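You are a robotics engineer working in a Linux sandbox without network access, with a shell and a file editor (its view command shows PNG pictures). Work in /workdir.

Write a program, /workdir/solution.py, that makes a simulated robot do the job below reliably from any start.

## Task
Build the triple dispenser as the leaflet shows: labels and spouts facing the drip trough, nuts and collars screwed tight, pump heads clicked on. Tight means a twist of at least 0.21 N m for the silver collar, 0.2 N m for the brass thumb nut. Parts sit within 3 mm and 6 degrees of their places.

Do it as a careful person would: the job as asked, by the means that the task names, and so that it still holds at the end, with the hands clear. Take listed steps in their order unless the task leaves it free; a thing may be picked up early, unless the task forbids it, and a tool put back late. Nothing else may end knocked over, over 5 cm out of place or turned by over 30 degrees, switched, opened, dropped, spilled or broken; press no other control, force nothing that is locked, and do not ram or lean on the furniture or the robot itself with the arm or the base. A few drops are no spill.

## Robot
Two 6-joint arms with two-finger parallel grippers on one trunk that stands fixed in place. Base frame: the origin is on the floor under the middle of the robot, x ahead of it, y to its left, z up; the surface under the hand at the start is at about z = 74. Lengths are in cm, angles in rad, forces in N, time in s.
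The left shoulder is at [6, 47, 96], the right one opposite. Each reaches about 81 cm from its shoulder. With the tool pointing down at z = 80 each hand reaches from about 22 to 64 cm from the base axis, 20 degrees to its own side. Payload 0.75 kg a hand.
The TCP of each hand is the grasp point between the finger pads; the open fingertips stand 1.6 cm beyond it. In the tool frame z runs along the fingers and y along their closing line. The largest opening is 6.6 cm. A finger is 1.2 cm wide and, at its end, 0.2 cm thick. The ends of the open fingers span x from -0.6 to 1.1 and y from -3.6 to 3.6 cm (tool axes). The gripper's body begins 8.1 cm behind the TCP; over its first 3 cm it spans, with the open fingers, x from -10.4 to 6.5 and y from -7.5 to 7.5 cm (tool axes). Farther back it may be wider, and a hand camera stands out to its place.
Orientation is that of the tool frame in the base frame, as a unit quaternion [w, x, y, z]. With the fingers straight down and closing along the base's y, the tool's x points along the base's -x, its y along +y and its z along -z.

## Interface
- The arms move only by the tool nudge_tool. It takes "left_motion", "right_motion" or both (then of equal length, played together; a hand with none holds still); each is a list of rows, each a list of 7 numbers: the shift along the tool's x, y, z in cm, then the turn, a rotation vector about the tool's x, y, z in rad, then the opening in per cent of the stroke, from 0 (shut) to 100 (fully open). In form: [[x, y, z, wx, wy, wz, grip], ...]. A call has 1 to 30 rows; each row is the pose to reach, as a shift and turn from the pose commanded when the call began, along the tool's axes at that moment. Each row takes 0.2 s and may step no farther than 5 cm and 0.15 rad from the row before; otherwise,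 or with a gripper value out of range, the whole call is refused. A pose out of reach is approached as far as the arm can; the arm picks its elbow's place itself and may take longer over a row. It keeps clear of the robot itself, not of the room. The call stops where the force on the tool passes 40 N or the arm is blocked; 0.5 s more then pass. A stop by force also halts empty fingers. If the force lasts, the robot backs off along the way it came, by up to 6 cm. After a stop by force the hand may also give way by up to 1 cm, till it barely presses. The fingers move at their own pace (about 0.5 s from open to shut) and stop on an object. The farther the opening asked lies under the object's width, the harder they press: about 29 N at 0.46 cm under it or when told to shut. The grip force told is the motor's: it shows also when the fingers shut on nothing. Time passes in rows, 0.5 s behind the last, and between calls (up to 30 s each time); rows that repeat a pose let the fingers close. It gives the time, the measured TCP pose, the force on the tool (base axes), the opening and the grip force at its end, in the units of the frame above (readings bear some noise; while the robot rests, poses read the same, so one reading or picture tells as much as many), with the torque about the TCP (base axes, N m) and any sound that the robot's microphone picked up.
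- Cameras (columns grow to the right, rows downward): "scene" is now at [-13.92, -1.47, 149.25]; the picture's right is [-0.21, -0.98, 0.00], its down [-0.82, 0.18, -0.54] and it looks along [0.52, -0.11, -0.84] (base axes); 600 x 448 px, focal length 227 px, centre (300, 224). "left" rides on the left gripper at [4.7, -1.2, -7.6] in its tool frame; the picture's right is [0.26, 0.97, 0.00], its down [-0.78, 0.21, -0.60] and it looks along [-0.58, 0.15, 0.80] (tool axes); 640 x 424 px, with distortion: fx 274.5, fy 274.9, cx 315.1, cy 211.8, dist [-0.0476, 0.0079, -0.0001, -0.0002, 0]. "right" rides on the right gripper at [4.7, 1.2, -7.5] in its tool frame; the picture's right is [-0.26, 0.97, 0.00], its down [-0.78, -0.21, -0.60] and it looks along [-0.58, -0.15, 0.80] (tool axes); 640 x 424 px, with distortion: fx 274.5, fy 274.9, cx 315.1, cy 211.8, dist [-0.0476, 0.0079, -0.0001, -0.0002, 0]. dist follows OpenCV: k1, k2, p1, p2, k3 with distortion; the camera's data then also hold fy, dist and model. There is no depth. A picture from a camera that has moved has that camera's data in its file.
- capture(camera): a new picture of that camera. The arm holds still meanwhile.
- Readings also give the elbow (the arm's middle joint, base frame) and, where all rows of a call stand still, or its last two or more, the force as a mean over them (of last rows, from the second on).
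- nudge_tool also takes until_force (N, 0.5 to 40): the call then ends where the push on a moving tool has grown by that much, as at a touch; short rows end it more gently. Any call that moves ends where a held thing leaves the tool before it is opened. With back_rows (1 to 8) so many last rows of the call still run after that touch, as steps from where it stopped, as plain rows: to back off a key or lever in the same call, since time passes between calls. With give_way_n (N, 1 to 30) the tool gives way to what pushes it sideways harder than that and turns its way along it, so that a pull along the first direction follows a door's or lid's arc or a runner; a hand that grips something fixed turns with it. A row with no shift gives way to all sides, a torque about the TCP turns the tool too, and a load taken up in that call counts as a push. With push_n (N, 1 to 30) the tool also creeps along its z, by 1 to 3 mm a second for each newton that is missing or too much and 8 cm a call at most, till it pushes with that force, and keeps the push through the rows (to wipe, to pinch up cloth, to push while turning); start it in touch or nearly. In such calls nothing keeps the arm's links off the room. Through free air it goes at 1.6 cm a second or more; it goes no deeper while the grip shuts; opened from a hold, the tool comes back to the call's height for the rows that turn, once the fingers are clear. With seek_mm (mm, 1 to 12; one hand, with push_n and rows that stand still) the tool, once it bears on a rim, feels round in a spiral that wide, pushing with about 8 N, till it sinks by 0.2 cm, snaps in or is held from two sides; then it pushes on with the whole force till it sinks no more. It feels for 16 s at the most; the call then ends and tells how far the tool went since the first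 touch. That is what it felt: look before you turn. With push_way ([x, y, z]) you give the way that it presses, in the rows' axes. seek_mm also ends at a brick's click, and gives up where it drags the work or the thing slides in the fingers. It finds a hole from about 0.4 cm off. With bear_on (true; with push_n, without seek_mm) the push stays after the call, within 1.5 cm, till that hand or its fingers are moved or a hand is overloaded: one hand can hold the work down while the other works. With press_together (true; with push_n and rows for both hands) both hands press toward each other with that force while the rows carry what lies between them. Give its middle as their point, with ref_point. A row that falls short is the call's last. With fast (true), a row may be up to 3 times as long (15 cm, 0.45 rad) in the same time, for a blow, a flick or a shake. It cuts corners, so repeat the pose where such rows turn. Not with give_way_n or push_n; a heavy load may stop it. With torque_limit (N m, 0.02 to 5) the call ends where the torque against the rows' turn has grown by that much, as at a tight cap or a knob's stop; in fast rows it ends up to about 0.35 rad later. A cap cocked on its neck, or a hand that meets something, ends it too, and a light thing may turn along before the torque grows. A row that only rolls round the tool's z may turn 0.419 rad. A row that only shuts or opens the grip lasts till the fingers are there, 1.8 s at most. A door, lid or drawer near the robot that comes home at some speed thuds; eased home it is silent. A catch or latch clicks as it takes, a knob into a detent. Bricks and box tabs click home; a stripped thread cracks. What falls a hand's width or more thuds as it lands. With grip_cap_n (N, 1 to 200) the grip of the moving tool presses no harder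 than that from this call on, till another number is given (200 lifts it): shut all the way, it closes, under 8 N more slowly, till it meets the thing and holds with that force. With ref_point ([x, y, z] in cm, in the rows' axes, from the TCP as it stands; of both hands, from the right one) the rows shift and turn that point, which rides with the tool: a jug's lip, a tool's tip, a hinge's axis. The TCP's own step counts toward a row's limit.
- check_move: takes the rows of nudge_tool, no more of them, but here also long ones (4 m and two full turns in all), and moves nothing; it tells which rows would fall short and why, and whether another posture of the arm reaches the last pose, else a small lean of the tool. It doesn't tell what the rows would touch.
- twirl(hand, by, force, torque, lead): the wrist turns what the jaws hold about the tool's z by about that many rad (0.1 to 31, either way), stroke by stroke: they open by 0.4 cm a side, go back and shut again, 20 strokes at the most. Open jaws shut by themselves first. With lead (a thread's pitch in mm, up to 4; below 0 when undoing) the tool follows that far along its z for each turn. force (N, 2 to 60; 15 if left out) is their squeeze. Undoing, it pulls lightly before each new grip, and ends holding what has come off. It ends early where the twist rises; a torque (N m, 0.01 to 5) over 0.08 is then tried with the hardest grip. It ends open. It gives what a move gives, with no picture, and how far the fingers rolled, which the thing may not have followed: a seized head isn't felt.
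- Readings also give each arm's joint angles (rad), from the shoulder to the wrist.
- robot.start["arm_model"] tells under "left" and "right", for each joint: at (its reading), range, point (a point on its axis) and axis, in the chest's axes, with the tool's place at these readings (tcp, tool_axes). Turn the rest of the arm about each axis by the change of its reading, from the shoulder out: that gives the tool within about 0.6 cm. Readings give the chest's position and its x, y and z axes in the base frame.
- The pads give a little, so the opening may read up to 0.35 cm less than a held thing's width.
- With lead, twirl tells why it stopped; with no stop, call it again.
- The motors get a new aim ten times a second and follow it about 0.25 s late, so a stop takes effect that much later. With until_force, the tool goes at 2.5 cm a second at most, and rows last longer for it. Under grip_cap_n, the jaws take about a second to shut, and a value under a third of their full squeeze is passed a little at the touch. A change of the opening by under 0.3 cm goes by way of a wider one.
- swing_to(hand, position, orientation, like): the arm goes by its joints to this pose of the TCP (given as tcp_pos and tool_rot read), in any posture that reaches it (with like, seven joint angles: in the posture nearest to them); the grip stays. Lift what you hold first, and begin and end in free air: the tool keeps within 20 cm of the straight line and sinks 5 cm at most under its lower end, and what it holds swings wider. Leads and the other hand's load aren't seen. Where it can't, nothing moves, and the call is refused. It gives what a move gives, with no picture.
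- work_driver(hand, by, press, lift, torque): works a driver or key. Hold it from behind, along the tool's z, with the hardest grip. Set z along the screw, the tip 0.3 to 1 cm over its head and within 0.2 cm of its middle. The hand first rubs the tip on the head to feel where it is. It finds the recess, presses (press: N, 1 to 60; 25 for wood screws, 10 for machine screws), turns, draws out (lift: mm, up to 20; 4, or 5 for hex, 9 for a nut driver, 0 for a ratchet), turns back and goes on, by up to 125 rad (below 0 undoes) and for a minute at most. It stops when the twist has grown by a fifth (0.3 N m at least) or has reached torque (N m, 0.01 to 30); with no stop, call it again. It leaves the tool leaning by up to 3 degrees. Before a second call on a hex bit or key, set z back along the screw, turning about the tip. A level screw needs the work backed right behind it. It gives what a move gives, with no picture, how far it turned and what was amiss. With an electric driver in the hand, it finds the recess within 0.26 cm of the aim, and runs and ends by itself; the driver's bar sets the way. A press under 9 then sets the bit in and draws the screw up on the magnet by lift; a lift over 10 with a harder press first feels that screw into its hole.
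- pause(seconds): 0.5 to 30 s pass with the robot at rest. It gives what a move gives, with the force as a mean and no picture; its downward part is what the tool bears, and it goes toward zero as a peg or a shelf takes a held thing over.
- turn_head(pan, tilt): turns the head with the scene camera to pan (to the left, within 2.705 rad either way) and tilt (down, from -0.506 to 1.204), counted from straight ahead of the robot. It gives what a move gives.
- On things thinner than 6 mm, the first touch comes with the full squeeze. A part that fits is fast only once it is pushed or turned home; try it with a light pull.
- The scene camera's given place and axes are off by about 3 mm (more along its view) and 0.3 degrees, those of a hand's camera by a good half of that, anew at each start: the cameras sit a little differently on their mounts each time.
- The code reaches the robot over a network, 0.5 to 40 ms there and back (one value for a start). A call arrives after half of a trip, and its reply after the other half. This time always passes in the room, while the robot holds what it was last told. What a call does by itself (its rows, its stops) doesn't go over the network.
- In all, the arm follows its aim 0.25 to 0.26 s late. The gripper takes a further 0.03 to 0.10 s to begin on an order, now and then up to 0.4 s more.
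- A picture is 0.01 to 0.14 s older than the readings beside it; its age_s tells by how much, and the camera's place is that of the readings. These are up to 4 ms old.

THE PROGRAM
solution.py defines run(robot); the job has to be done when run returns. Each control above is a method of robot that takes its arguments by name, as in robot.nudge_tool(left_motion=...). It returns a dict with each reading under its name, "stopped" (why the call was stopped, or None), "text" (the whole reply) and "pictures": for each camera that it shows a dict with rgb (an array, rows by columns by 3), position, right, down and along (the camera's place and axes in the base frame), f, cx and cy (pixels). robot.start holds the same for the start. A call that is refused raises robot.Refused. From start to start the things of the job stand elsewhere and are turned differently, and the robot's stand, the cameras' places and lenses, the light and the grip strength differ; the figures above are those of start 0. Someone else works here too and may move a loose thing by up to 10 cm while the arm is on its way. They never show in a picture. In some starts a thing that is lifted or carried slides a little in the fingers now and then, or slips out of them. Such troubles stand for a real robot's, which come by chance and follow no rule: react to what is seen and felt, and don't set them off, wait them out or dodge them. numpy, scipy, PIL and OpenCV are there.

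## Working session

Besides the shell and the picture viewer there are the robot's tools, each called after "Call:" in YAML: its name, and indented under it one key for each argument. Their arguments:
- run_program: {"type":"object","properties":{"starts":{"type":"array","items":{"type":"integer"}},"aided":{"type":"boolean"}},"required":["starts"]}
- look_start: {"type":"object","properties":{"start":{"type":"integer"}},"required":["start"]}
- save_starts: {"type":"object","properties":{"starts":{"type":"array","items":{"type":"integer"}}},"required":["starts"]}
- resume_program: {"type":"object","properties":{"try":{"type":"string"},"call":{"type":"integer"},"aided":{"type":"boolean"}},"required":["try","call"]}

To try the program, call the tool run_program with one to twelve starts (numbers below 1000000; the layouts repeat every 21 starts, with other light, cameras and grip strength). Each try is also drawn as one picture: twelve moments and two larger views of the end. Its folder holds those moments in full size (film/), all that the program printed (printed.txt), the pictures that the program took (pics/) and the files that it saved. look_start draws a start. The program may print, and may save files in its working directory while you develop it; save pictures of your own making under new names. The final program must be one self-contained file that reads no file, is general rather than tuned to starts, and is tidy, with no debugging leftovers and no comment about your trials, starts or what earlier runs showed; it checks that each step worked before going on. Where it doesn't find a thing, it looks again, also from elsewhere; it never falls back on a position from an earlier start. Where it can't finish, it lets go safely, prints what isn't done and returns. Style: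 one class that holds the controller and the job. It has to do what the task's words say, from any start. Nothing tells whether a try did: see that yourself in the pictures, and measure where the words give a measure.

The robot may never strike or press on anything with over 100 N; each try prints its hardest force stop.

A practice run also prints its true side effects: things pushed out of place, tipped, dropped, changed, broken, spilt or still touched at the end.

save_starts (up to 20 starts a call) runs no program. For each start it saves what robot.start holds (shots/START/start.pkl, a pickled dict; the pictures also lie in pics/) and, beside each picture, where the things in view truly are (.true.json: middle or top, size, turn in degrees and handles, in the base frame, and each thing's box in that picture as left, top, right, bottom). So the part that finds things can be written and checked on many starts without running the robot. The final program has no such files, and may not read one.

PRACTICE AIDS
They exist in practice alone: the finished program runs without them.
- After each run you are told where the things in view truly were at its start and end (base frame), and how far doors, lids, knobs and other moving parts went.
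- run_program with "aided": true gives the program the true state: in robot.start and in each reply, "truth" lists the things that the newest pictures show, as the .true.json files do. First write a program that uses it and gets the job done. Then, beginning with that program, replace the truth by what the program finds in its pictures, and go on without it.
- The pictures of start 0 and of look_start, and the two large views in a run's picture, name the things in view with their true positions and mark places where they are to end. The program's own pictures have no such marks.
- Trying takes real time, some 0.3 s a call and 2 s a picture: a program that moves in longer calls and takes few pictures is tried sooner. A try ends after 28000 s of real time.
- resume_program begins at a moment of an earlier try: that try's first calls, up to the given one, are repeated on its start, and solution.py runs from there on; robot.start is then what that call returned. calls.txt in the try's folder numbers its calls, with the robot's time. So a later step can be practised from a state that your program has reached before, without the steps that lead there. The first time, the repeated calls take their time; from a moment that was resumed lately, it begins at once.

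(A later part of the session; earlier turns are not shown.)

```bash
cd /workdir; cat src/f_world.py
```

```text
# ------------------------------------------------------------------ the gripper's shape

def finger_hulls(width):
    """Blade and knuckle of both fingers as hulls of points, in the tool's frame."""
    blade = [(x, y, 1.58 - d) for d in (0, 4.5) for x in (-0.17 - 0.357 * d, 0.8 + 0.205 * d)
             for y in (0.098 * d, 0.24 + 0.424 * d)]
    side = [(1.8 + 0.97 * np.cos(a), -4.52 + 0.97 * np.sin(a)) for a in np.arange(12) * np.pi / 6]
    knuckle = [(x, y, z) for x, z in side + [(-1.78, -2.9), (-2.5, -5.5), (1.42, -7.2)] for y in (0.58, 2.75)]
    return [(np.array(hull) + (0, width / 2, 0)) * (1, sign, 1) for hull in (blade, knuckle) for sign in (1, -1)]


def finger_edges(width):
    shape = Shape()
    for sign in (1, -1):
        y = width / 2
        shape.line((-0.237, sign * (y + 0.02), 1.375), (-1.237, sign * (y + 0.294), -1.425), pitch=0.2)
        shape.line((0.843, sign * (y + 0.324), 1.375), (1.253, sign * (y + 1.172), -0.625), pitch=0.15)
        shape.line((0, sign * y, 1.575), (0.65, sign * y, 1.575), pitch=0.08)
    return shape


GRIPPER = Shape().filler(-3, 3, -8.5, 8.5, -11.5, -6.5).filler(-11.8, 7.2, -3.2, 3.2, -15, -7).round(0, 0, 4.5, -24, -11)
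FINGERS = Shape().filler(-2.5, 2.8, -6.1, 6.1, -7, -2).filler(-1.5, 1.5, -4.8, 4.8, -2, TIP)
SWEPT = Shape().round(0, 0, 11, -24, -7).round(0, 0, 5.5, -7, TIP)
SPOUT = [Shape().line((*a, 1.85), (*b, 1.85), pitch=0.04) for a, b in (
    ((-0.35, -1.5), (-0.35, -4.3)), ((0.35, -1.5), (0.35, -4.3)), ((-0.28, -4.4), (0.28, -4.4)))]
LINK = Shape().round(0, 0, 5.5, -5, 35)


class Reading:
    """What one arm's motors tell."""

    def __init__(self, hand, reply):
        w, x, y, z = reply[hand + "_tool_rot"]
        self.pose = pose(reply[hand + "_tcp_pos"], Rotation.from_quat([x, y, z, w]).as_matrix())
        coarse, fine = joints_of(hand, reply[hand + "_joint angles"]), joints_for(hand, self.pose)
        self.joints = fine if fine is not None and np.abs(fine - coarse).max() < 0.1 else coarse
        self.width = reply[hand + "_grip_width"]
        self.force = np.array(reply[hand + "_ft_force"], float)


# ------------------------------------------------------------------ where things are

HANDS = ("left", "right")
JOINT_ERROR = np.array([0.03, 0.025, 0.03, 0.05, 0.04, 0.045])
OTHER_ERROR = np.r_[[0.2] * 3, [0.005] * 3, [0.005] * 9, [0.00012] * 9]
DRIFT = np.r_[[0.07] * 3, [0.003] * 3]
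STANDING = (0.5, 0.5, 0.01, 0.001, 0.001, 0.05)
FALLEN = (0.5, 0.5, 0.08, 0.05, 0.05, 0.08)
SEATED = (0.08, 0.08, 0.03, 0.004, 0.004, 0.015)


class Part:
    """A thing, at a pose on its parent: the table (None), another part, or a hand's name."""

    def __init__(self, kind, slot):
        self.kind, self.name, self.shape, self.slot = kind, kind.name, kind.shape, slot
        self.parent, self.local = None, np.eye(4)
        self.faces = np.zeros(4)
        self.origin = self.seat = self.grip = None
        self.misses, self.doubts = [], 0
        self.fitted, self.dropped, self.turned = False, False, 0.0


def carry(rot, origin, pivot):
    """Takes a step along the axes rot about origin to the base's axes and another pivot."""
    out = np.zeros((6, 6))
    out[:3, :3] = out[3:, 3:] = rot
    out[:3, 3:] = np.cross(rot.T, pivot - origin).T
    return out


class World:
    """A Kalman filter over the parts' poses, the cameras' mounts and the errors of the arms' readings."""

    def __init__(self):
        self.parts, self.readings, self.table, self.creams, self.steps = [], {}, None, {}, {}
        self.mean, self.cov = np.zeros(0), np.zeros((0, 0))
        self.error = {hand: self.new_slot(np.r_[JOINT_ERROR, OTHER_ERROR, DRIFT]) for hand in HANDS}
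        for hand, slot in self.error.items():
            shift = jacobian(hand, joints_for(hand, pose((42, 0.45 * SHOULDER[hand][1], 90), DOWN)))[:3]
            joints = slice(slot.start, slot.start + 6)
            self.cov[joints, joints] = np.linalg.inv(np.diag(JOINT_ERROR ** -2) + shift.T @ shift / 0.5 ** 2)
        self.mount = {hand: self.new_slot([0.15] * 3 + [0.003] * 3) for hand in HANDS}
        self.mount["scene"] = self.new_slot([0.3, 0.3, 0.5] + [0.005] * 3)

    def new_slot(self, spread):
        start = len(self.mean)
        self.mean = np.r_[self.mean, np.zeros(len(spread))]
        self.cov = np.pad(self.cov, (0, len(spread)))
        self.cov[start:, start:] = np.diag(np.square(spread))
        return slice(start, len(self.mean))

    def add(self, kind, T, parent=None, spread=STANDING):
        part = Part(kind, self.new_slot(np.zeros(6)))
        self.parts.append(part)
        self.put(part, T, parent, spread)
        return part

    def from_edge(self, spots):
        """How far spots (x, y) lie inside the table's edge."""
        middle = self.table.mean(0)
        halves = (self.table[1:3] - self.table[:2]) / 2
        return np.minimum(*(norm(half) - np.abs((spots - middle) @ half) / norm(half) for half in halves))

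    def named(self, name):
        return [part for part in self.parts if part.name == name]

    def family(self, part):
        """The part and all that rides on it."""
        return [part] + [kin for child in self.parts if child.parent is part for kin in self.family(child)]

    def put(self, part, T, parent=None, spread=STANDING):
        """Forgets where a part was; it is now at the base pose T, riding on parent."""
        part.parent, part.local = parent, inv(self.frame(parent)) @ T
        self.mean[part.slot] = 0
        self.cov[part.slot, :] = self.cov[:, part.slot] = 0
        self.loosen(part, spread)

    def loosen(self, part, spread, about=None):
        """Allows for a move of the part along and about the axes of a pose (else the base's axes at the part)."""
        here, rot = self.place(part)[:3, 3], self.frame(part.parent)[:3, :3]
        about = pose(here) if about is None else about
        mix = carry(rot.T, 0 * here, 0 * here) @ carry(about[:3, :3], about[:3, 3], here) * spread
        self.cov[part.slot, part.slot] += mix @ mix.T

    def note(self, hand, reading):
        """Takes an arm's new reading; the part of its error that is bound to the posture fades."""
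        if hand in self.readings:
            moved = gap(self.readings[hand].pose, reading.pose)
            kept = np.exp(-norm(moved[:3]) / 30 - norm(moved[3:]) / 1.5)
            drift = slice(self.error[hand].stop - 6, self.error[hand].stop)
            self.mean[drift] *= kept
            self.cov[drift, :] *= kept
            self.cov[:, drift] *= kept
            self.cov[drift, drift] += np.diag((1 - kept ** 2) * DRIFT ** 2)
        self.readings[hand] = reading

    @contextmanager
    def looking_back(self):
        """Lets earlier views set the arms' readings back for a while."""
        latest = dict(self.readings)
        yield
        for hand, reading in latest.items():
            self.note(hand, reading)

    @contextmanager
    def on_trial(self):
        """Forgets afterward what is learnt meanwhile."""
        mean, cov, poses = self.mean.copy(), self.cov.copy(), [part.local for part in self.parts]
        yield
        self.mean, self.cov = mean, cov
        for part, local in zip(self.parts, poses):
            part.local = local

    @staticmethod
    def error_basis(hand, T):
        """The tool's step for each error of the arm other than its joints' offsets."""
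        away = T[:3, 3] - (42, 0.45 * SHOULDER[hand][1], 85)
        return np.hstack([np.eye(6), np.kron(np.eye(6), away), np.eye(6)])

    def misread(self, hand, T, joints):
        """The step from a pose as read, at these joints, to the true one."""
        error = self.mean[self.error[hand]]
        key = hand, T.tobytes(), error.tobytes()
        if key not in self.steps:
            if len(self.steps) > 200:
                self.steps.clear()
            self.steps[key] = gap(tool_at(hand, joints), tool_at(hand, joints + error[:6])) + self.error_basis(hand, T) @ error[6:]
        return self.steps[key]

    def tool(self, hand):
        """The tool's true pose."""
        now = self.readings[hand]
        return stepped(now.pose, self.misread(hand, now.pose, now.joints))

    def load(self, hand):
        return next((part for part in self.parts if part.parent == hand), None)

    def arm(self, hand):
        """Shapes and poses of an arm's fingers, gripper, forearm, upper arm and load."""
        q, tool, part = self.readings[hand].joints, self.tool(hand), self.load(hand)
        upper = pose(SHOULDER[hand], turn((0, 0, q[0])) @ turn((0, q[1] + CRANK, 0)))
        fore = upper @ pose(UPPER * UP, turn((0, q[2] - CRANK, 0)))
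        return [(FINGERS, tool), (GRIPPER, tool), (LINK, fore), (LINK, upper)] + ([(part.shape, self.place(part))] if part else [])

    def as_read(self, hand, T):
        """What the arm will read when the tool truly is at T."""
        error = self.mean[self.error[hand]]
        joints = joints_for(hand, within_reach(hand, stepped(T, -self.error_basis(hand, T) @ error[6:])))
        return tool_at(hand, joints - error[:6])

    def frame(self, parent):
        if parent is None:
            return np.eye(4)
        return self.tool(parent) if parent in HANDS else self.place(parent)

    def place(self, part):
        """The part's pose in the base frame."""
        return self.frame(part.parent) @ stepped(part.local, self.mean[part.slot])

    def sway(self, body, pivot):
        """The step of a part or tool about a pivot for each change of the filter's state."""
        out = np.zeros((6, len(self.mean)))
        while isinstance(body, Part):
            out[:, body.slot] = carry(self.frame(body.parent)[:3, :3], self.place(body)[:3, 3], pivot)
            body = body.parent
        if body is not None:
            now = self.readings[body]
            slopes = np.hstack([jacobian(body, now.joints), self.error_basis(body, now.pose)])
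            out[:, self.error[body]] = carry(np.eye(3), now.pose[:3, 3], pivot) @ slopes
        return out

    def aim(self, view):
        """Gives the view its true pose; returns the camera's step for each change of the state."""
        slot = self.mount[view.camera]
        if view.camera == "scene":
            view.T, rot, out = stepped(view.given, self.mean[slot]), np.eye(3), self.sway(None, None)
        else:
            if self.readings[view.camera] is not view.reading:
                self.note(view.camera, view.reading)
            tool = self.tool(view.camera)
            view.T, rot = tool @ stepped(inv(view.reading.pose) @ view.given, self.mean[slot]), tool[:3, :3]
            out = self.sway(view.camera, view.T[:3, 3])
        out[:, slot] = carry(rot, np.zeros(3), np.zeros(3))
        return out

    def view(self, picture, camera):
        """The picture as a view, with the arms masked."""
        view = View(picture, camera, self.readings.get(camera))
        self.aim(view)
        for hand in HANDS:
            now = self.readings[hand]
            if hand == camera:
                for hull in finger_hulls(now.width):
                    view.cover(view.free, apply(self.tool(hand), hull), 0, 3)
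            else:
                for hull in finger_hulls(now.width):
                    view.cover(view.free, apply(self.tool(hand), hull * (1.1, 1.05, 1) + (0, 0, 0.2)), 0, 1)
                for shape, T in self.arm(hand)[1:4]:
                    for corners in shape.corners:
                        view.cover(view.free, apply(T, corners), 0)
        if camera not in self.creams:
            self.creams[camera] = view.table_colour()
        view.cream = self.creams[camera]
        return view

    def blockers(self, view, part=None, T=None, shape=None):
        """The other parts that may hide some of a part, or of a shape at T."""
        def cone(shape, T):
            corners = apply(T, shape.corners.reshape(-1, 3)) - view.T[:3, 3]
            rays = corners / np.linalg.norm(corners, axis=1, keepdims=True)
            middle = rays.mean(0) / norm(rays.mean(0))
            return middle, np.arccos(np.clip((rays @ middle).min(), -1, 1))

        way, width = cone(shape or part.shape, self.place(part) if T is None else T)
        others = [(other.shape, self.place(other)) for other in self.parts if other is not part]
        cones = [cone(*other) for other in others]
        return [other for other, (axis, half) in zip(others, cones) if way @ axis > np.cos(min(width + half, 3))]

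    def learn_mount(self, picture, hand):
        """Finds how the camera sits on the gripper from the edges of the open fingers."""
        view = View(picture, hand, self.readings[hand])
        given, step = inv(view.reading.pose) @ view.given, np.zeros(6)
        prior = np.diag(np.r_[[0.15] * 3, [0.003] * 3] ** -2)
        for reach in (14, 10, 7, 4, 3, 2):
            view.T = stepped(given, step)
            points, pixels, normals, weights = outline(view, finger_edges(view.reading.width), np.eye(4))
            offsets, clear = view.nearest_edges(pixels, normals, reach)
            sides = np.array([view.sample(view.level, pixels + (offsets + k)[:, None] * normals) for k in (-3, 3)])
            weights = 0.3 * clear * (sides.max(0) > 1.4 * sides.min(0)) / (1 + (offsets / (0.5 * reach)) ** 2) ** 2
            slope = -pull(view, points, normals, view.T[:3, 3])
            known = slope.T @ (slope * weights[:, None]) + prior
            step = step + np.linalg.solve(known, slope.T @ (weights * offsets) - prior @ step)
        slot = self.mount[hand]
        self.mean[slot], self.cov[slot, slot] = step, np.linalg.inv(known)

    def register(self, view, parts, span=0.05):
        """Hints for parts that all seem shifted because the camera is turned by up to span."""
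        self.aim(view)
        eye, step = view.T[:3, 3], np.zeros(6)
        for cell, count in ((0.007, int(span / 0.007)), (0.0035, 3)):
            edges = {part: outline(view, part.shape, stepped(self.place(part), step, eye)) for part in parts}
            parts = [part for part in parts if edges[part][3].sum() > 5]
            if not parts:
                return []
            turns = [(np.r_[0, 0, 0, axis * cell * gain], count // fewer)
                     for axis, gain, fewer in zip(view.T[:3, :3].T, (1, 1, 2), (1, 1, 3))]
            score, more = match(view, [np.concatenate(e) for e in zip(*(edges[part] for part in parts))], turns, eye)
            step = step + more
        return [(part, stepped(self.place(part), step, eye)) for part in parts] if score > 0.3 else []

    def probe(self, view, part):
        """Score and pose at which a part is best seen, of the poses that the doubt about it allows."""
        T, eye = self.place(part), view.T[:3, 3]
        pivot = apply(T, part.grip.spot)
        sway = self.sway(part, pivot) - carry(np.eye(3), eye, pivot) @ self.aim(view)
        doubt = np.linalg.cholesky(sway @ self.cov @ sway.T)
        points, _, normals, weights = edges = outline(view, part.shape, T, self.blockers(view, part))
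        if weights.sum() < 4:
            return 0.0, T
        slope = pull(view, points, normals, pivot) @ doubt * np.sqrt(weights / weights.sum())[:, None]
        _, pixels, ways = np.linalg.svd(slope, full_matrices=False)
        counts = np.minimum(np.round(3.3 * pixels), (11, 7, 4, 2, 1, 0)[:len(pixels)]).astype(int)
        score, step = match(view, edges, [(doubt @ way * 3 / max(count, 1), count) for way, count in zip(ways, counts)], pivot)
        return score, stepped(T, step, pivot)

    def probe_widely(self, view, part):
        """Score and pose at which a load is best seen if it has swung or slid far between the pads."""
        T, (across, closing, along) = self.place(part), self.tool(part.parent)[:3, :3].T
        pivot, options = apply(T, part.grip.spot), []
        steps = [(np.r_[0, 0, 0, 0.0125 * closing], 4), (np.r_[0.04 * across, 0, 0, 0], 10), (np.r_[0.06 * along, 0, 0, 0], 8)]
        for swing, risen in product(np.linspace(-0.9, 0.9, 19), np.arange(0, 0.3 * part.grip.spot[2], 1.0)):
            at = stepped(T @ pose(risen * UP), np.r_[0, 0, 0, swing * closing], pivot)
            score, step = match(view, outline(view, part.shape, at), steps, pivot)
            options.append((score * (1 - max(0.2, 0.06 * part.kind.length) * abs(swing) - 0.04 * risen), stepped(at, step, pivot)))
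        return max(options, key=lambda option: option[0])

    def follow_spout(self, view, head):
        """Turns a head to where the view shows its spout, if that is clearly not where it is thought to point."""
        T, angles, scores = self.place(head), np.linspace(-0.7, 0.7, 141), []
        slack = [(np.r_[0.03 * T[:3, 0], 0, 0, 0], 2), (np.r_[0.04 * T[:3, 1], 0, 0, 0], 3)]
        for angle in angles:
            at = T @ pose(rot=turn((0, 0, angle)))
            scores.append(np.prod([0.1 + match(view, outline(view, edge, at), slack, T[:3, 3])[0] for edge in SPOUT]) ** (1 / 3))
        return angles[np.argmax(scores)], max(scores), max(scores[66:75])

    def observe(self, view, parts, hints=()):
        """Fits the edges of the parts to the view; hints are (part, pose at which it seems to be).

        Gives for each part in view the share of its edges that were found and their weight.
        """
        camera = self.aim(view)
        start = self.mean.copy()
        if hints:
            terms = []
            for part, seems in hints:
                T = self.place(part)
                points, _, normals, weights = outline(view, part.shape, seems)
                slope = pull(view, points, normals, view.T[:3, 3])
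                offsets = slope @ carry(np.eye(3), T[:3, 3], view.T[:3, 3]) @ gap(T, seems)
                terms.append((self.sway(part, view.T[:3, 3]) - camera, slope, offsets, weights * 20 / (weights.sum() + 20)))
            self.weigh(terms, start)
        edges, found, terms = {}, {}, []
        for turn_no, limit in enumerate((6, 4, 3, 2, 1.6)):
            camera, eye, terms = self.aim(view), view.T[:3, 3], []
            for part in parts:
                T = self.place(part)
                if turn_no in (0, 2):
                    points, _, normals, weights = outline(view, part.shape, T)
                    if weights.sum() >= 3:
                        points, _, normals, weights = outline(view, part.shape, T, self.blockers(view, part))
                    some = slice(None, None, 1 + len(points) // 250)
                    edges[part] = apply(inv(T), points[some]), normals[some], weights[some] * some.step
                local, normals, weights = edges[part]
                if weights.sum() < 3:
                    continue
                points = apply(T, local)
                slope, sway = pull(view, points, normals, eye), self.sway(part, eye) - camera
                scale = view.focal[0] / norm(points.mean(0) - eye)
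                doubt = np.sqrt(np.median(((slope @ (sway @ self.cov @ sway.T)) * slope).sum(1)))
                reach = float(np.clip(2.5 * doubt, 1.6, limit * max(1, scale / 16)))
                offsets, clear = view.nearest_edges(view.project(points), normals, reach)
                good = weights * clear / (1 + (offsets / (0.55 * reach)) ** 2) ** 2
                found[part] = good.sum() / weights.sum(), weights.sum()
                if found[part][0] > (0.1 if turn_no < 3 else 0.25):
                    noise = 0.35 ** 2 + (0.015 * scale) ** 2
                    terms.append((sway, slope, offsets, good / noise * 25 / (good.sum() + 25)))
            gain = self.weigh(terms, start)
        if terms:
            self.cov = self.cov - gain
            self.cov = (self.cov + self.cov.T) / 2
        for part in self.parts:
            part.local = stepped(part.local, self.mean[part.slot])
            self.mean[part.slot] = 0
        self.aim(view)
        return found

    def read_labels(self, view):
        """Gathers for each side of each bottle how much it looks like the label, against the plain band under it."""
        across, up = (axis.ravel() for axis in np.meshgrid(np.linspace(-1.3, 1.3, 5), (1.0, 1.7, 3.6, 4.4, 5.2, 6.0, 6.8)))
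        for part in self.parts:
            if part.name not in BOTTLES:
                continue
            for side, T in enumerate(spins(self.place(part), 4)):
                points = apply(T, np.c_[across, np.full(across.size, -2.62), up])
                way = view.T[:3, 3] - points.mean(0)
                facing = -T[:3, 1] @ way / norm(way)
                shown = view.shows(view.project(points)) & (apply(inv(view.T), points)[:, 2] > 2)
                if facing < 0.2 or not shown.any():
                    continue
                for shape, at in self.blockers(view, part):
                    shown &= ~shape.hides(apply(inv(at), view.T[:3, 3]), apply(inv(at), points), -0.2)
                blue = view.sample(view.tint, view.project(points)) @ (0, -1, 1)
                patch, band = blue[shown & (up > 2)], blue[shown & (up < 2)]
                if len(patch) > 7 and len(band) > 2:
                    lighter = np.median(patch) - np.median(band)
                    label = -0.15 - lighter if part.kind.paint == "white" else lighter - 0.42
                    part.faces[side] += np.clip(label / 0.25, -1, 1) * min(facing * shown.mean() * view.focal[0] / norm(way) / 2, 1)

    def weigh(self, terms, start):
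        """One step of the filter from the state start; gives what it would take off the covariance."""
        if not terms:
            self.mean = start.copy()
            return None
        sway = np.vstack([term[0] for term in terms])
        known = block_diag(*(slope.T @ (slope * weights[:, None]) for _, slope, _, weights in terms))
        push = np.concatenate([slope.T @ (weights * offsets) for _, slope, offsets, weights in terms])
        spread = self.cov @ sway.T
        gain = np.linalg.solve((np.eye(len(known)) + known @ sway @ spread).T, spread.T).T
        self.mean = start + gain @ (push + known @ sway @ (self.mean - start))
        return gain @ known @ spread.T
```

```bash
cd /workdir; cat src/h_plan.py; cat src/g_find.py; cat t95.py
```

```text
# ------------------------------------------------------------------ planning

REACH, HOVER = 60.1, 3.5
BODY = (Shape().filler(-30, 19.3, -60, 60, 60, 83.6)
        .round(6, 47, 11.5, 80, 89).round(6, 47, 7, 89, 102).round(6, -47, 11.5, 80, 89).round(6, -47, 7, 89, 102))


@lru_cache(64)
def gripper_balls(width):
    """The gripper as balls (x, y, z, radius) in the tool's frame."""
    finger = [(1.8, y, -4.5, 1.1) for y in (1.3, 2.1)]
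    for d in (0.14, 0.7, 1.4, 2.2, 3.1, 4.2, 5.5, 7.0):
        r = 0.12 + 0.163 * d
        finger += [(x, 0.098 * d + r, TIP - d, r) for x in np.linspace(r - 0.17 - 0.357 * d, 0.8 + 0.205 * d - r, 3)]
    finger = np.array(finger) + (0, width / 2, 0, 0)
    rail = [(x, y, -8.8, 1.5) for x in (-0.8, 0.8) for y in np.linspace(-6.4, 6.4, 7)]
    camera = [(5.3, y, z, 1.35) for y in (-2.3, 0, 2.3) for z in (-8.4, -11)]
    housing = [(x, y, -10.9, 1.6) for x in (-9.4, -6.5, -3.5) for y in (-1.2, 1.2)] + [(-8.5, 0, -12.5, 2.6)]
    wrist = [(0, 0, z, 4) for z in (-13, -17, -21)]
    return np.vstack([finger, finger * (1, -1, 1, 1), rail, camera, housing, wrist])


class Room:
    """What stands in the way of one arm."""

    def __init__(self, world, hand, without=(), extra=()):
        self.hand = hand
        self.things = [(part.shape, inv(world.place(part))) for part in world.parts
                       if part not in without and part.parent not in HANDS]
        self.things += [(shape, inv(T)) for shape, T in extra] + [(BODY, np.eye(4))] * (hand is not None and BODY not in without)

    def distance(self, points, radii=0.0, table=True, enough=3.0):
        """How far the balls are from the nearest thing, up to enough."""
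        radii = np.broadcast_to(radii, len(points))
        out = np.minimum(points[:, 2] - radii - TABLE if table else np.full(len(points), enough), enough)
        for shape, back in self.things:
            local = apply(back, points)
            near = np.flatnonzero(np.maximum(shape.box[0] - local, local - shape.box[1]).max(1) < radii + enough)
            if len(near):
                out[near] = np.minimum(out[near], shape.distance(local[near]) - radii[near])
        return out

    def clearance(self, tools, width, load=None, table=True):
        """For each tool pose the room around the fingertips or the load, and around the rest of the arm."""
        balls = gripper_balls(width)
        if load is not None:
            balls = np.vstack([balls, np.c_[load, np.zeros(len(load))]])
        is_tip = np.r_[(balls[:, 2] > -1.0) | (balls[:, 3] == 0), [False] * 4]
        points = []
        for T in tools:
            q = joints_for(self.hand, T)
            fore = turn((0, 0, q[0])) @ turn((0, q[1] + q[2], 0))[:, 2]
            points += [apply(T, balls[:, :3]), wrist_of(T) - np.outer((5, 10, 15, 20), fore)]
        radii = np.tile(np.r_[balls[:, 3], [4] * 4], len(tools))
        room = self.distance(np.vstack(points), radii, table).reshape(len(tools), -1)
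        return room[:, is_tip].min(1), room[:, ~is_tip].min(1)

    def way_out(self, tool, width, load):
        """Tool poses that lead from a narrow spot to where there is more room."""
        tools = [tool]
        for _ in range(6):
            tries = [tools[-1]] + [shifted(tools[-1], 0.7 * way[:3, 0] + up * UP) for way in spins(pose(), 8) for up in (0, 0.7)]
            tries = tries[:1] + [T for T in tries[1:] if strain(self.hand, T) < np.inf]
            best = np.minimum(np.minimum(*self.clearance(tries, width, load)), 2.5).argmax()
            if not best:
                break
            tools.append(tries[best])
        return tools

    def detours(self, start, goal, width, load):
        """Routes that leave and come in sideways."""
        out, back = self.way_out(start, width, load), self.way_out(goal, width, load)
        if len(out + back) > 2:
            for tools in routes(self.hand, out[-1], back[-1]):
                yield out[:-1] + tools + back[-2::-1]


def strain(hand, T, limit=REACH):
    """How awkward a tool pose is for the arm; infinite where it is not reached."""
    q = posture(hand, T)
    span = norm(wrist_of(T) - SHOULDER[hand])
    if q is None or span > limit:
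        return np.inf
    return 0.12 * max(span - 57.5, 0) ** 2 + 2 * max(0.6 - q[4], 0) + 0.5 * max(abs(q[5]) - 2.2, 0) + 0.1 * np.abs(q[[3, 5]]).sum()


def routes(hand, start, goal):
    """Ways from one tool pose to another, the lowest first: up, across and down."""
    relative = Rotation.from_matrix(goal[:3, :3] @ start[:3, :3].T).as_quat()
    twist = wrap(2 * np.arctan2(relative[2], relative[3]))
    rest = turn_of(turn((0, 0, -twist)) @ goal[:3, :3] @ start[:3, :3].T)
    begin, end = wrist_of(start), wrist_of(goal)

    def raised(wrist, level):
        out = np.r_[wrist[:2], max(wrist[2], level)] - SHOULDER[hand]
        out[:2] *= min(1, np.sqrt(max(norm(wrist - SHOULDER[hand]), 59.7) ** 2 - out[2] ** 2) / norm(out[:2]))
        return out + SHOULDER[hand]

    for level in (0, *np.arange(min(begin[2], end[2]) + 3, 138, 3.0)):
        for spin in (twist, twist - np.sign(twist + 1e-9) * 2 * np.pi):
            keys = np.array([begin, raised(begin, level), raised(end, level), end])
            lengths = np.linalg.norm(np.diff(keys, axis=0), axis=1) + 1e-6
            lengths[1] = max(lengths[1], 25 * (abs(spin) + norm(rest)))
            marks = np.r_[0, np.cumsum(lengths)]
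            tools, last = [], None
            for at in np.linspace(0, marks[-1], 2 + int(marks[-1] / 1.6)):
                share = np.clip((at - marks[1]) / lengths[1], 0, 1)
                rot = turn((0, 0, share * spin)) @ turn(share * rest) @ start[:3, :3]
                T = pose(np.array([np.interp(at, marks, keys[:, k]) for k in range(3)]) + HAND * rot[:, 2], rot)
                q = joints_for(hand, T)
                if q is None or q[4] < 0.12 or abs(q[5]) > 3.02 or (last is not None and np.abs(q - last).max() > 0.6):
                    break
                tools.append(T)
                last = q
            else:
                yield tools
                break


def pitch_cost(pitch):
    return (pitch / 25) ** 2 + abs(pitch) / 40


def reach_cost(hand, points):
    """For each point the least cost of pitching the tool so that it gets there."""
    pitch = np.arange(0, 57, 7)[:, None]
    off = points - SHOULDER[hand]
    span = np.hypot(np.hypot(*off[:, :2].T) - HAND * np.sin(np.radians(pitch)), off[:, 2] + HAND * np.cos(np.radians(pitch)))
    return np.where(span > REACH, np.inf, pitch_cost(pitch) + 0.12 * np.maximum(span - 57.5, 0) ** 2).min(0)


class Hold:
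    """One hand's grasp of a part: the grip, and the tool's pose in the part's frame, as it lies and once lifted."""

    def __init__(self, hand, grip, tool, lifted, pitch=0, lean=0):
        self.hand, self.grip, self.tool, self.lifted, self.pitch = hand, grip, tool, lifted, abs(pitch)
        self.cost = grip.cost + pitch_cost(pitch) + 20 * abs(lean)


@cache
def holds_of(kind, firm=CARRYING, fall=None):
    return [Hold(hand, grip, grip.tool(way, np.radians(pitch), lean), grip.tool(way, np.radians(pitch)), pitch, lean)
            for grip in (fall or kind).grips if grip.firm >= firm
            for way in grip.ways for lean in grip.leans for hand in HANDS for pitch in range(-grip.steepest, grip.steepest + 1, 7)]


class Seat:
    """A part's place on another part.

    catches are the heights over it at which the part may catch on its way down. A part with a thread
    of some pitch comes to rest at the height where that begins.
    """

    def __init__(self, parent, spot, catches, thread=0.0, pitch=0.0, clicks=False):
        self.parent, self.spot, self.local, self.catches = parent, spot, pose(spot), catches
        self.thread, self.pitch, self.clicks = thread, pitch, clicks
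        self.filled, self.failures = False, 0


class Station:
    """Where a part is picked up or set down: poses of which any will do, and the straight rise over them."""

    def __init__(self, world, part, poses, rise=HOVER, picking=False):
        self.world, self.part, self.poses, self.rise, self.picking = world, part, np.array(poses), rise, picking
        self.rooms = {hand: Room(world, hand, world.family(part)) for hand in HANDS}
        self.known = {}

    def tool(self, hold):
        return hold.tool if self.picking else hold.lifted

    def bounds(self, hold):
        """For each pose a lower bound of the hold's cost, from the reach alone."""
        wrists = self.poses[:, :3, :3] @ wrist_of(self.tool(hold)) + self.poses[:, :3, 3] - SHOULDER[hold.hand]
        span = np.maximum(np.linalg.norm(wrists, axis=1), np.linalg.norm(wrists + self.rise * UP, axis=1))
        level = self.poses[:, 2, :3] @ self.tool(hold)[:3, 2] > -0.53
        return np.where((span > REACH) | level, np.inf, 0.12 * np.maximum(span - 57.5, 0) ** 2)

    def best(self, hold):
        """The hold's least cost here, and the pose that has it."""
        if hold not in self.known:
            tools = self.poses @ self.tool(hold)
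            strains = [strain(hold.hand, T) if bound < np.inf else bound for T, bound in zip(tools, self.bounds(hold))]
            self.known[hold] = cheapest(zip(strains, self.poses), lambda T: self.cost(hold, T))
        return self.known[hold]

    def cost(self, hold, T):
        tools = [shifted(T @ self.tool(hold), UP * up) for up in np.linspace(0, self.rise, 3)]
        cost = max(strain(hold.hand, tool) for tool in tools)
        if cost == np.inf or abs(joints_for(hold.hand, tools[0])[5] - joints_for(hold.hand, tools[2])[5]) > 1:
            return np.inf
        opening = hold.grip.opening if self.picking else hold.grip.loose
        balls = gripper_balls(opening)
        low = apply(tools[0], balls[:, :3])[:, 2] - balls[:, 3] - TABLE
        is_body = balls[:, 2] < -1.0
        own = self.part.shape.distance(apply(hold.tool, balls[is_body, :3])) - balls[is_body, 3]
        if low[is_body].min() < 0.3 or own.min() < (-0.05 if self.picking else -0.2):
            return np.inf
        tips, body = (room.min() for room in self.rooms[hold.hand].clearance(tools, opening, table=False))
        if tips < -0.02 or body < 0.3:
            return np.inf
        high = wrist_of(tools[0]) + UP * max(TABLE + 16 - T[2, 3], 0) * (not self.picking)
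        cost += 0.8 * max(norm(high - SHOULDER[hold.hand]) - 60, 0) + 30 * max(-0.05 - own.min(), 0)
        cost += 0.5 * max(1.5 - min(body, low[is_body].min()), 0) ** 2 + 2 * max(0.25 - tips, 0)
        return cost + (self.risk(hold.hand, tools[0]) if self.picking else 0)

    def risk(self, hand, tool):
        """The cost of picking at a tool pose that has failed more than once, or that the arm's error puts out of reach."""
        misses = sum(by == hand and norm(gap(T, tool) * (1, 1, 1, 10, 10, 10)) < 2.5 for by, T in self.part.misses)
        return 3 * max(misses - 1, 0) + 8 * (strain(hand, self.world.as_read(hand, tool), 60.33) == np.inf)


def cheapest(options, cost):
    """The least cost and its option; options are (lower bound of the cost, option)."""
    best, chosen = np.inf, None
    for bound, option in sorted(options, key=lambda o: o[0]):
        if bound >= best - 0.05:
            break
        value = cost(option)
        if value < best:
            best, chosen = value, option
    return best, chosen


def best_hold(holds, stations, limit=np.inf):
    """The least cost of a hold that serves at all the stations, and that hold."""
    def cost(hold):
        total = hold.cost
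        for station in stations:
            total += station.best(hold)[0] if total < np.inf else 0
        return total

    bounds = [hold.cost + sum(station.bounds(hold).min() for station in stations) for hold in holds]
    return cheapest([option for option in zip(bounds, holds) if option[0] < limit], cost)


def free_spots(world, part, keep_out=()):
    """Poses on the table at which a part could be put by, and how much room each leaves around it."""
    x, y = np.meshgrid(np.arange(10.0, 85), np.arange(-75.0, 76), indexing="ij")
    room = Room(world, None, world.family(part), keep_out)
    free = room.distance(np.c_[x.ravel(), y.ravel(), np.full(x.size, TABLE + 1)], table=False, enough=9).reshape(x.shape)
    free = np.minimum(free, world.from_edge(np.stack([x, y], -1)) - 0.9)
    spots = np.mgrid[25:65:2.5, -58:59:2.5].reshape(2, -1).T
    corners = part.shape.corners.reshape(-1, 3)
    if part.kind.alike == 2:
        yaws, margin = np.arange(8) * np.pi / 8, corners[:, 1].max()
        spine = np.outer(np.linspace(-1, 1, 13), (corners[:, 0].max() - margin / 2, 0, 0))
    else:
        yaws, margin, spine = [0.0], np.hypot(*corners[:, :2].T).max(), np.zeros((1, 3))
    out = []
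    for yaw in yaws:
        cells = spots[:, None] + apply(standing(0, 0, yaw), spine)[:, :2] - (x[0, 0], y[0, 0])
        around = ndimage.map_coordinates(free, cells.transpose(2, 0, 1), order=1).min(1) - margin
        out += [(standing(*spot, yaw), left) for spot, left in zip(spots, around) if left > 1.5]
    return out


def roomy_spots(world, part):
    """Poses, at all turns, on a few free spots with much room that lie near a part and are easily reached."""
    def cost(entry):
        T, left = entry
        return 0.05 * norm(gap(world.place(part), T)[:2]) + 0.12 * abs(T[0, 3] - 45) + 0.04 * abs(abs(T[1, 3]) - 28) - min(left, 6)

    chosen = []
    for T, _ in sorted(free_spots(world, part), key=cost):
        if len(chosen) < 8 and all(norm(gap(T, other) * (1, 1, 0, 0, 0, 8)) > 6 for other in chosen):
            chosen.append(T)
    return [T for spot in chosen for T in spins(spot, 2 if part.kind.alike == 2 else 12)]


# ------------------------------------------------------------------ finding things

CELL = 0.35
SURE = {"conditioner": 0.08, "head": 0.26, "nut": 0.25, "trough": 0.25, "bar": 0.27, "grid": 0.2, "collar": 0.19}
WHOLE_TABLE = (16, 84, -66, 66)


def table_outline(view):
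    """The corners of the table top, from a view of all of it."""
    image = (painted("table", view.tint) > 0.5).astype(np.uint8) * view.free
    count, labels = cv2.connectedComponents(cv2.morphologyEx(image, cv2.MORPH_OPEN, np.ones((3, 3))))
    top = labels == 1 + np.bincount(labels.ravel(), minlength=count + 1)[1:].argmax()
    spots, boxes = view.on_level(np.argwhere(top)[::3, ::-1], TABLE)[:, :2], []
    for yaw in np.radians(np.arange(-15, 15.1, 0.5)):
        rot = turn((0, 0, yaw))[:2, :2]
        (x0, y0), (x1, y1) = np.percentile(spots @ rot, (1, 99), axis=0) + [[-0.9], [0.9]]
        boxes.append(((x1 - x0) * (y1 - y0), np.array([(x0, y0), (x1, y0), (x1, y1), (x0, y1)]) @ rot.T))
    return min(boxes, key=lambda box: box[0])[1]


def stencil(kind, rest, levels):
    """The cuts through a resting shape at some levels, less a band around them, on the search grid."""
    half = int((np.linalg.norm(apply(rest, kind.shape.corners)[..., :2], axis=-1).max() + 1.5) / CELL)
    x, y = np.meshgrid(*[np.arange(-half, half + 1) * CELL] * 2, indexing="ij")
    cuts = [kind.shape.distance(apply(inv(rest), np.c_[x.ravel(), y.ravel(), np.full(x.size, level)])) for level in levels]
    inside = np.min(cuts, 0).reshape(x.shape) < 0.03
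    away = ndimage.distance_transform_edt(~inside) * CELL
    band = (away > 0.4) & (away < 1.3)
    return (inside / max(inside.sum(), 1) - band / band.sum()).astype(np.float32)


class Search:
    """Looks for kinds of things in several views at once, leaving out what is known.

    They are sought on the table, or on a higher floor where known things would bear them.
    """

    def __init__(self, world, views, area=WHOLE_TABLE, without=(), floor=TABLE):
        self.views, self.floor = views, floor
        self.x, self.y = np.meshgrid(np.arange(area[0], area[1], CELL), np.arange(area[2], area[3], CELL), indexing="ij")
        self.roofs = [np.zeros(view.free.shape, np.float32) for view in views]
        self.known, self.room, self.borne = [], np.full(self.x.shape, 2.0), np.full(self.x.shape, floor == TABLE)
        self.inside = world.from_edge(np.stack([self.x, self.y], -1))
        self.reached = np.hypot(self.x - SHOULDER["left"][0], np.abs(self.y) - SHOULDER["left"][1]) < 77
        for part in world.parts:
            if part not in without:
                self.leave_out(part.shape, world.place(part))

    def leave_out(self, shape, T):
        self.known.append((shape, T))
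        near = np.hypot(self.x - T[0, 3], self.y - T[1, 3]) < norm(np.abs(shape.box).max(0)) + 2
        under, over = (shape.distance(apply(inv(T), np.c_[self.x[near], self.y[near], np.full(near.sum(), self.floor + up)]))
                       for up in (-0.2, 0.15 if self.floor == TABLE else 1.6))
        self.borne[near] |= under < 0.1
        self.room[near] = np.minimum(self.room[near], over)
        for view, roof in zip(self.views, self.roofs):
            own = np.zeros_like(roof)
            for corners in sorted(apply(T, shape.corners), key=lambda c: c[:, 2].max()):
                view.cover(own, corners, float(corners[:, 2].max()), 1)
            np.maximum(roof, own, out=roof)

    def paint_map(self, paint, level):
        """How much of a paint the views show at each cell of a level over the floor."""
        size = self.x.shape[::-1]
        few = [cv2.resize(axis, (size[0] // 8 + 2, size[1] // 8 + 2), interpolation=cv2.INTER_LINEAR) for axis in (self.x, self.y)]
        cells = np.c_[few[0].ravel(), few[1].ravel(), np.full(few[0].size, self.floor + level)]
        total, weight = np.zeros(self.x.shape, np.float32), np.float32(0.05)
        for view, roof in zip(self.views, self.roofs):
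            local = apply(inv(view.T), cells)
            sharp = np.minimum(view.focal[0] / np.maximum(local[:, 2], 1) / 8, 1.5) * (local[:, 2] > 2)
            pixels, sharp = (cv2.resize(values.astype(np.float32).reshape(few[0].shape + (-1,)), size)
                             for values in (view.pixels(local), sharp))
            clear = sharp * view.sample(view.free, pixels) * (view.sample(roof, pixels) < self.floor + level - 0.6)
            total, weight = total + clear * painted(paint, view.sample(view.tint, pixels)), weight + clear
        return (total / weight).astype(np.float32)

    def candidates(self, kind, rest, count):
        """The likeliest poses by colour alone, and the step between the turns that were tried."""
        if rest[2, 2] > 0.9:
            levels = rest[2, 3] + kind.levels
            stencils = [stencil(kind, rest, [level]) for level in levels]
        else:
            levels, stencils = apply(rest, kind.shape.middle)[2:], [stencil(kind, rest, np.arange(0.1, 5, 0.2))]
        room = self.room if rest[2, 2] < 0.9 or rest[2, 3] == 0 else 2.0
        from_edge, from_shadows = (0.5, 1.0) if rest[2, 2] > 0.9 else (2.5, 1.5)
        vacant = (self.inside > from_edge) & (room > from_shadows * (kind.name == "head"))
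        maps = [self.paint_map(kind.paint, level) * vacant for level in levels]
        first, last = kind.turns if abs(rest[2, 2]) > 0.9 else (0, 2 * np.pi)
        step = np.clip(3.5 / (len(stencils[0]) * CELL), 0.1, 0.26)
        best, yaws = np.full(self.x.shape, -1, np.float32), np.zeros(self.x.shape)
        for yaw in np.arange(first, last + 0.01, step):
            score = 0
            for image, cut in zip(maps, stencils):
                spin = cv2.getRotationMatrix2D((len(cut) // 2,) * 2, np.degrees(yaw), 1)
                score = score + cv2.filter2D(image, -1, cv2.warpAffine(cut, spin, cut.shape), borderType=cv2.BORDER_CONSTANT)
            yaws[score > best] = yaw
            best = np.maximum(best, score)
        best = best / len(levels) * (self.inside > 0) * (room > 0.7) * self.borne * (self.reached | (not kind.grips))
        peaks = np.argwhere((best == ndimage.maximum_filter(best, 9)) & (best > 0.08))
        peaks = sorted(map(tuple, peaks), key=lambda p: -best[p])[:count]
        return [(best[p], standing(self.x[p], self.y[p], yaws[p], self.floor) @ rest) for p in peaks], step

    def confirm(self, kind, T, twist, span=1.0):
        """The edge contrast that the best views show for a thing near T, and where they show it."""
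        seen = [outline(view, kind.shape, T)[3].sum() * view.focal[0] / norm(T[:3, 3] - view.T[:3, 3]) for view in self.views]
        scores, steps, weights = [], [], []
        for k in np.argsort(seen)[::-1][:4]:
            view = self.views[k]
            if seen[k] > 0.2 * max(seen):
                edges = outline(view, kind.shape, T, self.known)
                score, at = slide(view, kind, T, span, twist, edges)
                scores.append(score)
                steps.append(gap(T, at))
                weights.append(edges[3].sum() * view.focal[0] / norm(T[:3, 3] - view.T[:3, 3]) + 1e-6)
        if not scores:
            return 0.0, T
        return np.average(scores, weights=weights), stepped(T, np.average(steps, 0, weights * (np.array(scores) + 0.01) ** 4))

    def shows_paint(self, kind, T):
        """How much of a thing at T has its paint in the views."""
        middle, samples = kind.shape.middle, [np.zeros(3)]
        points = apply(T, middle + 0.8 * (kind.shape.skin - middle))
        for view in self.views:
            shown = view.shows(view.project(points))
            for shape, at in self.known:
                shown &= ~shape.hides(apply(inv(at), view.T[:3, 3]), apply(inv(at), points))
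            samples.append(painted(kind.paint, view.sample(view.tint, view.project(points)))[shown])
        return np.concatenate(samples).mean()

    def likelier(self, kind, one, another):
        """Whether the edges that only one pose would show are clearer than those that only another would."""
        total = 0.0
        for view in self.views:
            poses = [slide(view, kind, T, 0.5, 0.05, outline(view, kind.shape, T, self.known))[1] for T in (one, another)]
            edges = [outline(view, kind.shape, T, self.known) for T in poses]
            for sign, (_, pixels, normals, _), rival in zip((1, -1), edges, edges[::-1]):
                only = cdist(pixels, rival[1]).min(1, initial=99) > 0.2 * view.focal[0] / norm(one[:3, 3] - view.T[:3, 3])
                if only.any():
                    offsets, clear = view.nearest_edges(pixels[only], normals[only], 1.5)
                    total += sign * (clear * (np.abs(offsets) < 1.3) - 0.45).sum()
        return total > 0

    def find(self, kind, count=1, rests=(np.eye(4),)):
        """Likely (score, pose) of a kind in any of the rests, best first; a score over 1 is that of a thing that is there."""
        scored, chosen, middle = [], [], kind.shape.middle
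        for rest in rests:
            candidates, step = self.candidates(kind, rest, count + 3)
            for colour, T in candidates:
                if colour >= 0.35 * candidates[min(count, len(candidates)) - 1][0]:
                    doubts = kind.doubts if abs(rest[2, 2]) > 0.9 else (0, 180)
                    ways = [stepped(T, np.r_[0, 0, 0, 0, 0, np.radians(yaw)], apply(T, middle)) for yaw in doubts]
                    edge, T = max((self.confirm(kind, way, step) for way in ways), key=lambda c: c[0])
                    scored.append((np.sqrt(colour) * edge ** 2 / SURE.get(kind.name, 0.17), T))
        for score, T in sorted(scored, key=lambda c: -c[0]):
            rival = next((entry for entry in chosen if norm((apply(T, middle) - apply(entry[1], middle))[:2]) < 2), None)
            if rival is None:
                chosen.append([score, T])
            elif score > 0.6 * rival[0] and T[2, :3] @ rival[1][2, :3] < 0.95 and self.likelier(kind, T, rival[1]):
                rival[1] = T
        return chosen
import os;os.environ['OMP_NUM_THREADS']='1'
from devlib import *
cv2.setNumThreads(1)
out=[]
for run in sys.argv[1:]:
  for k in map(int,re.findall(r'#(\d+) [rl] +head',open(f'runs/{run}/log.txt').read())):
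    b,h,pic,D=shot(run,k);W=b.world
    c=[p for p in W.named('head') if norm(gap(W.place(p),W.tool(h))[:3])<7 and W.place(p)[2,3]>88]
    if not c: continue
    p=c[0];b.look(h,None if p.parent in HANDS else p);T=W.place(p)
    tr=[t for t in D['truth'] if t['name']=='black pump head' and norm(np.array(t['centre'])-T[:3,3])<3]
    e=wrap(np.radians(tr[0]['yaw'])-yaw_of(T)) if tr else np.nan
    out.append((run[-2:],k,p.parent in HANDS,e,*W.follow_spout(b.view,p)))
a=np.array([o[3:] for o in out]);print(len(a),'score',f1(np.percentile(a[:,2],(0,10,50)),2))
for o in out:
    if abs(o[4])>.05 and o[5]>o[6]+.05 or abs(o[3])>.06: print(*o[:3],f1(o[3:],2))
```

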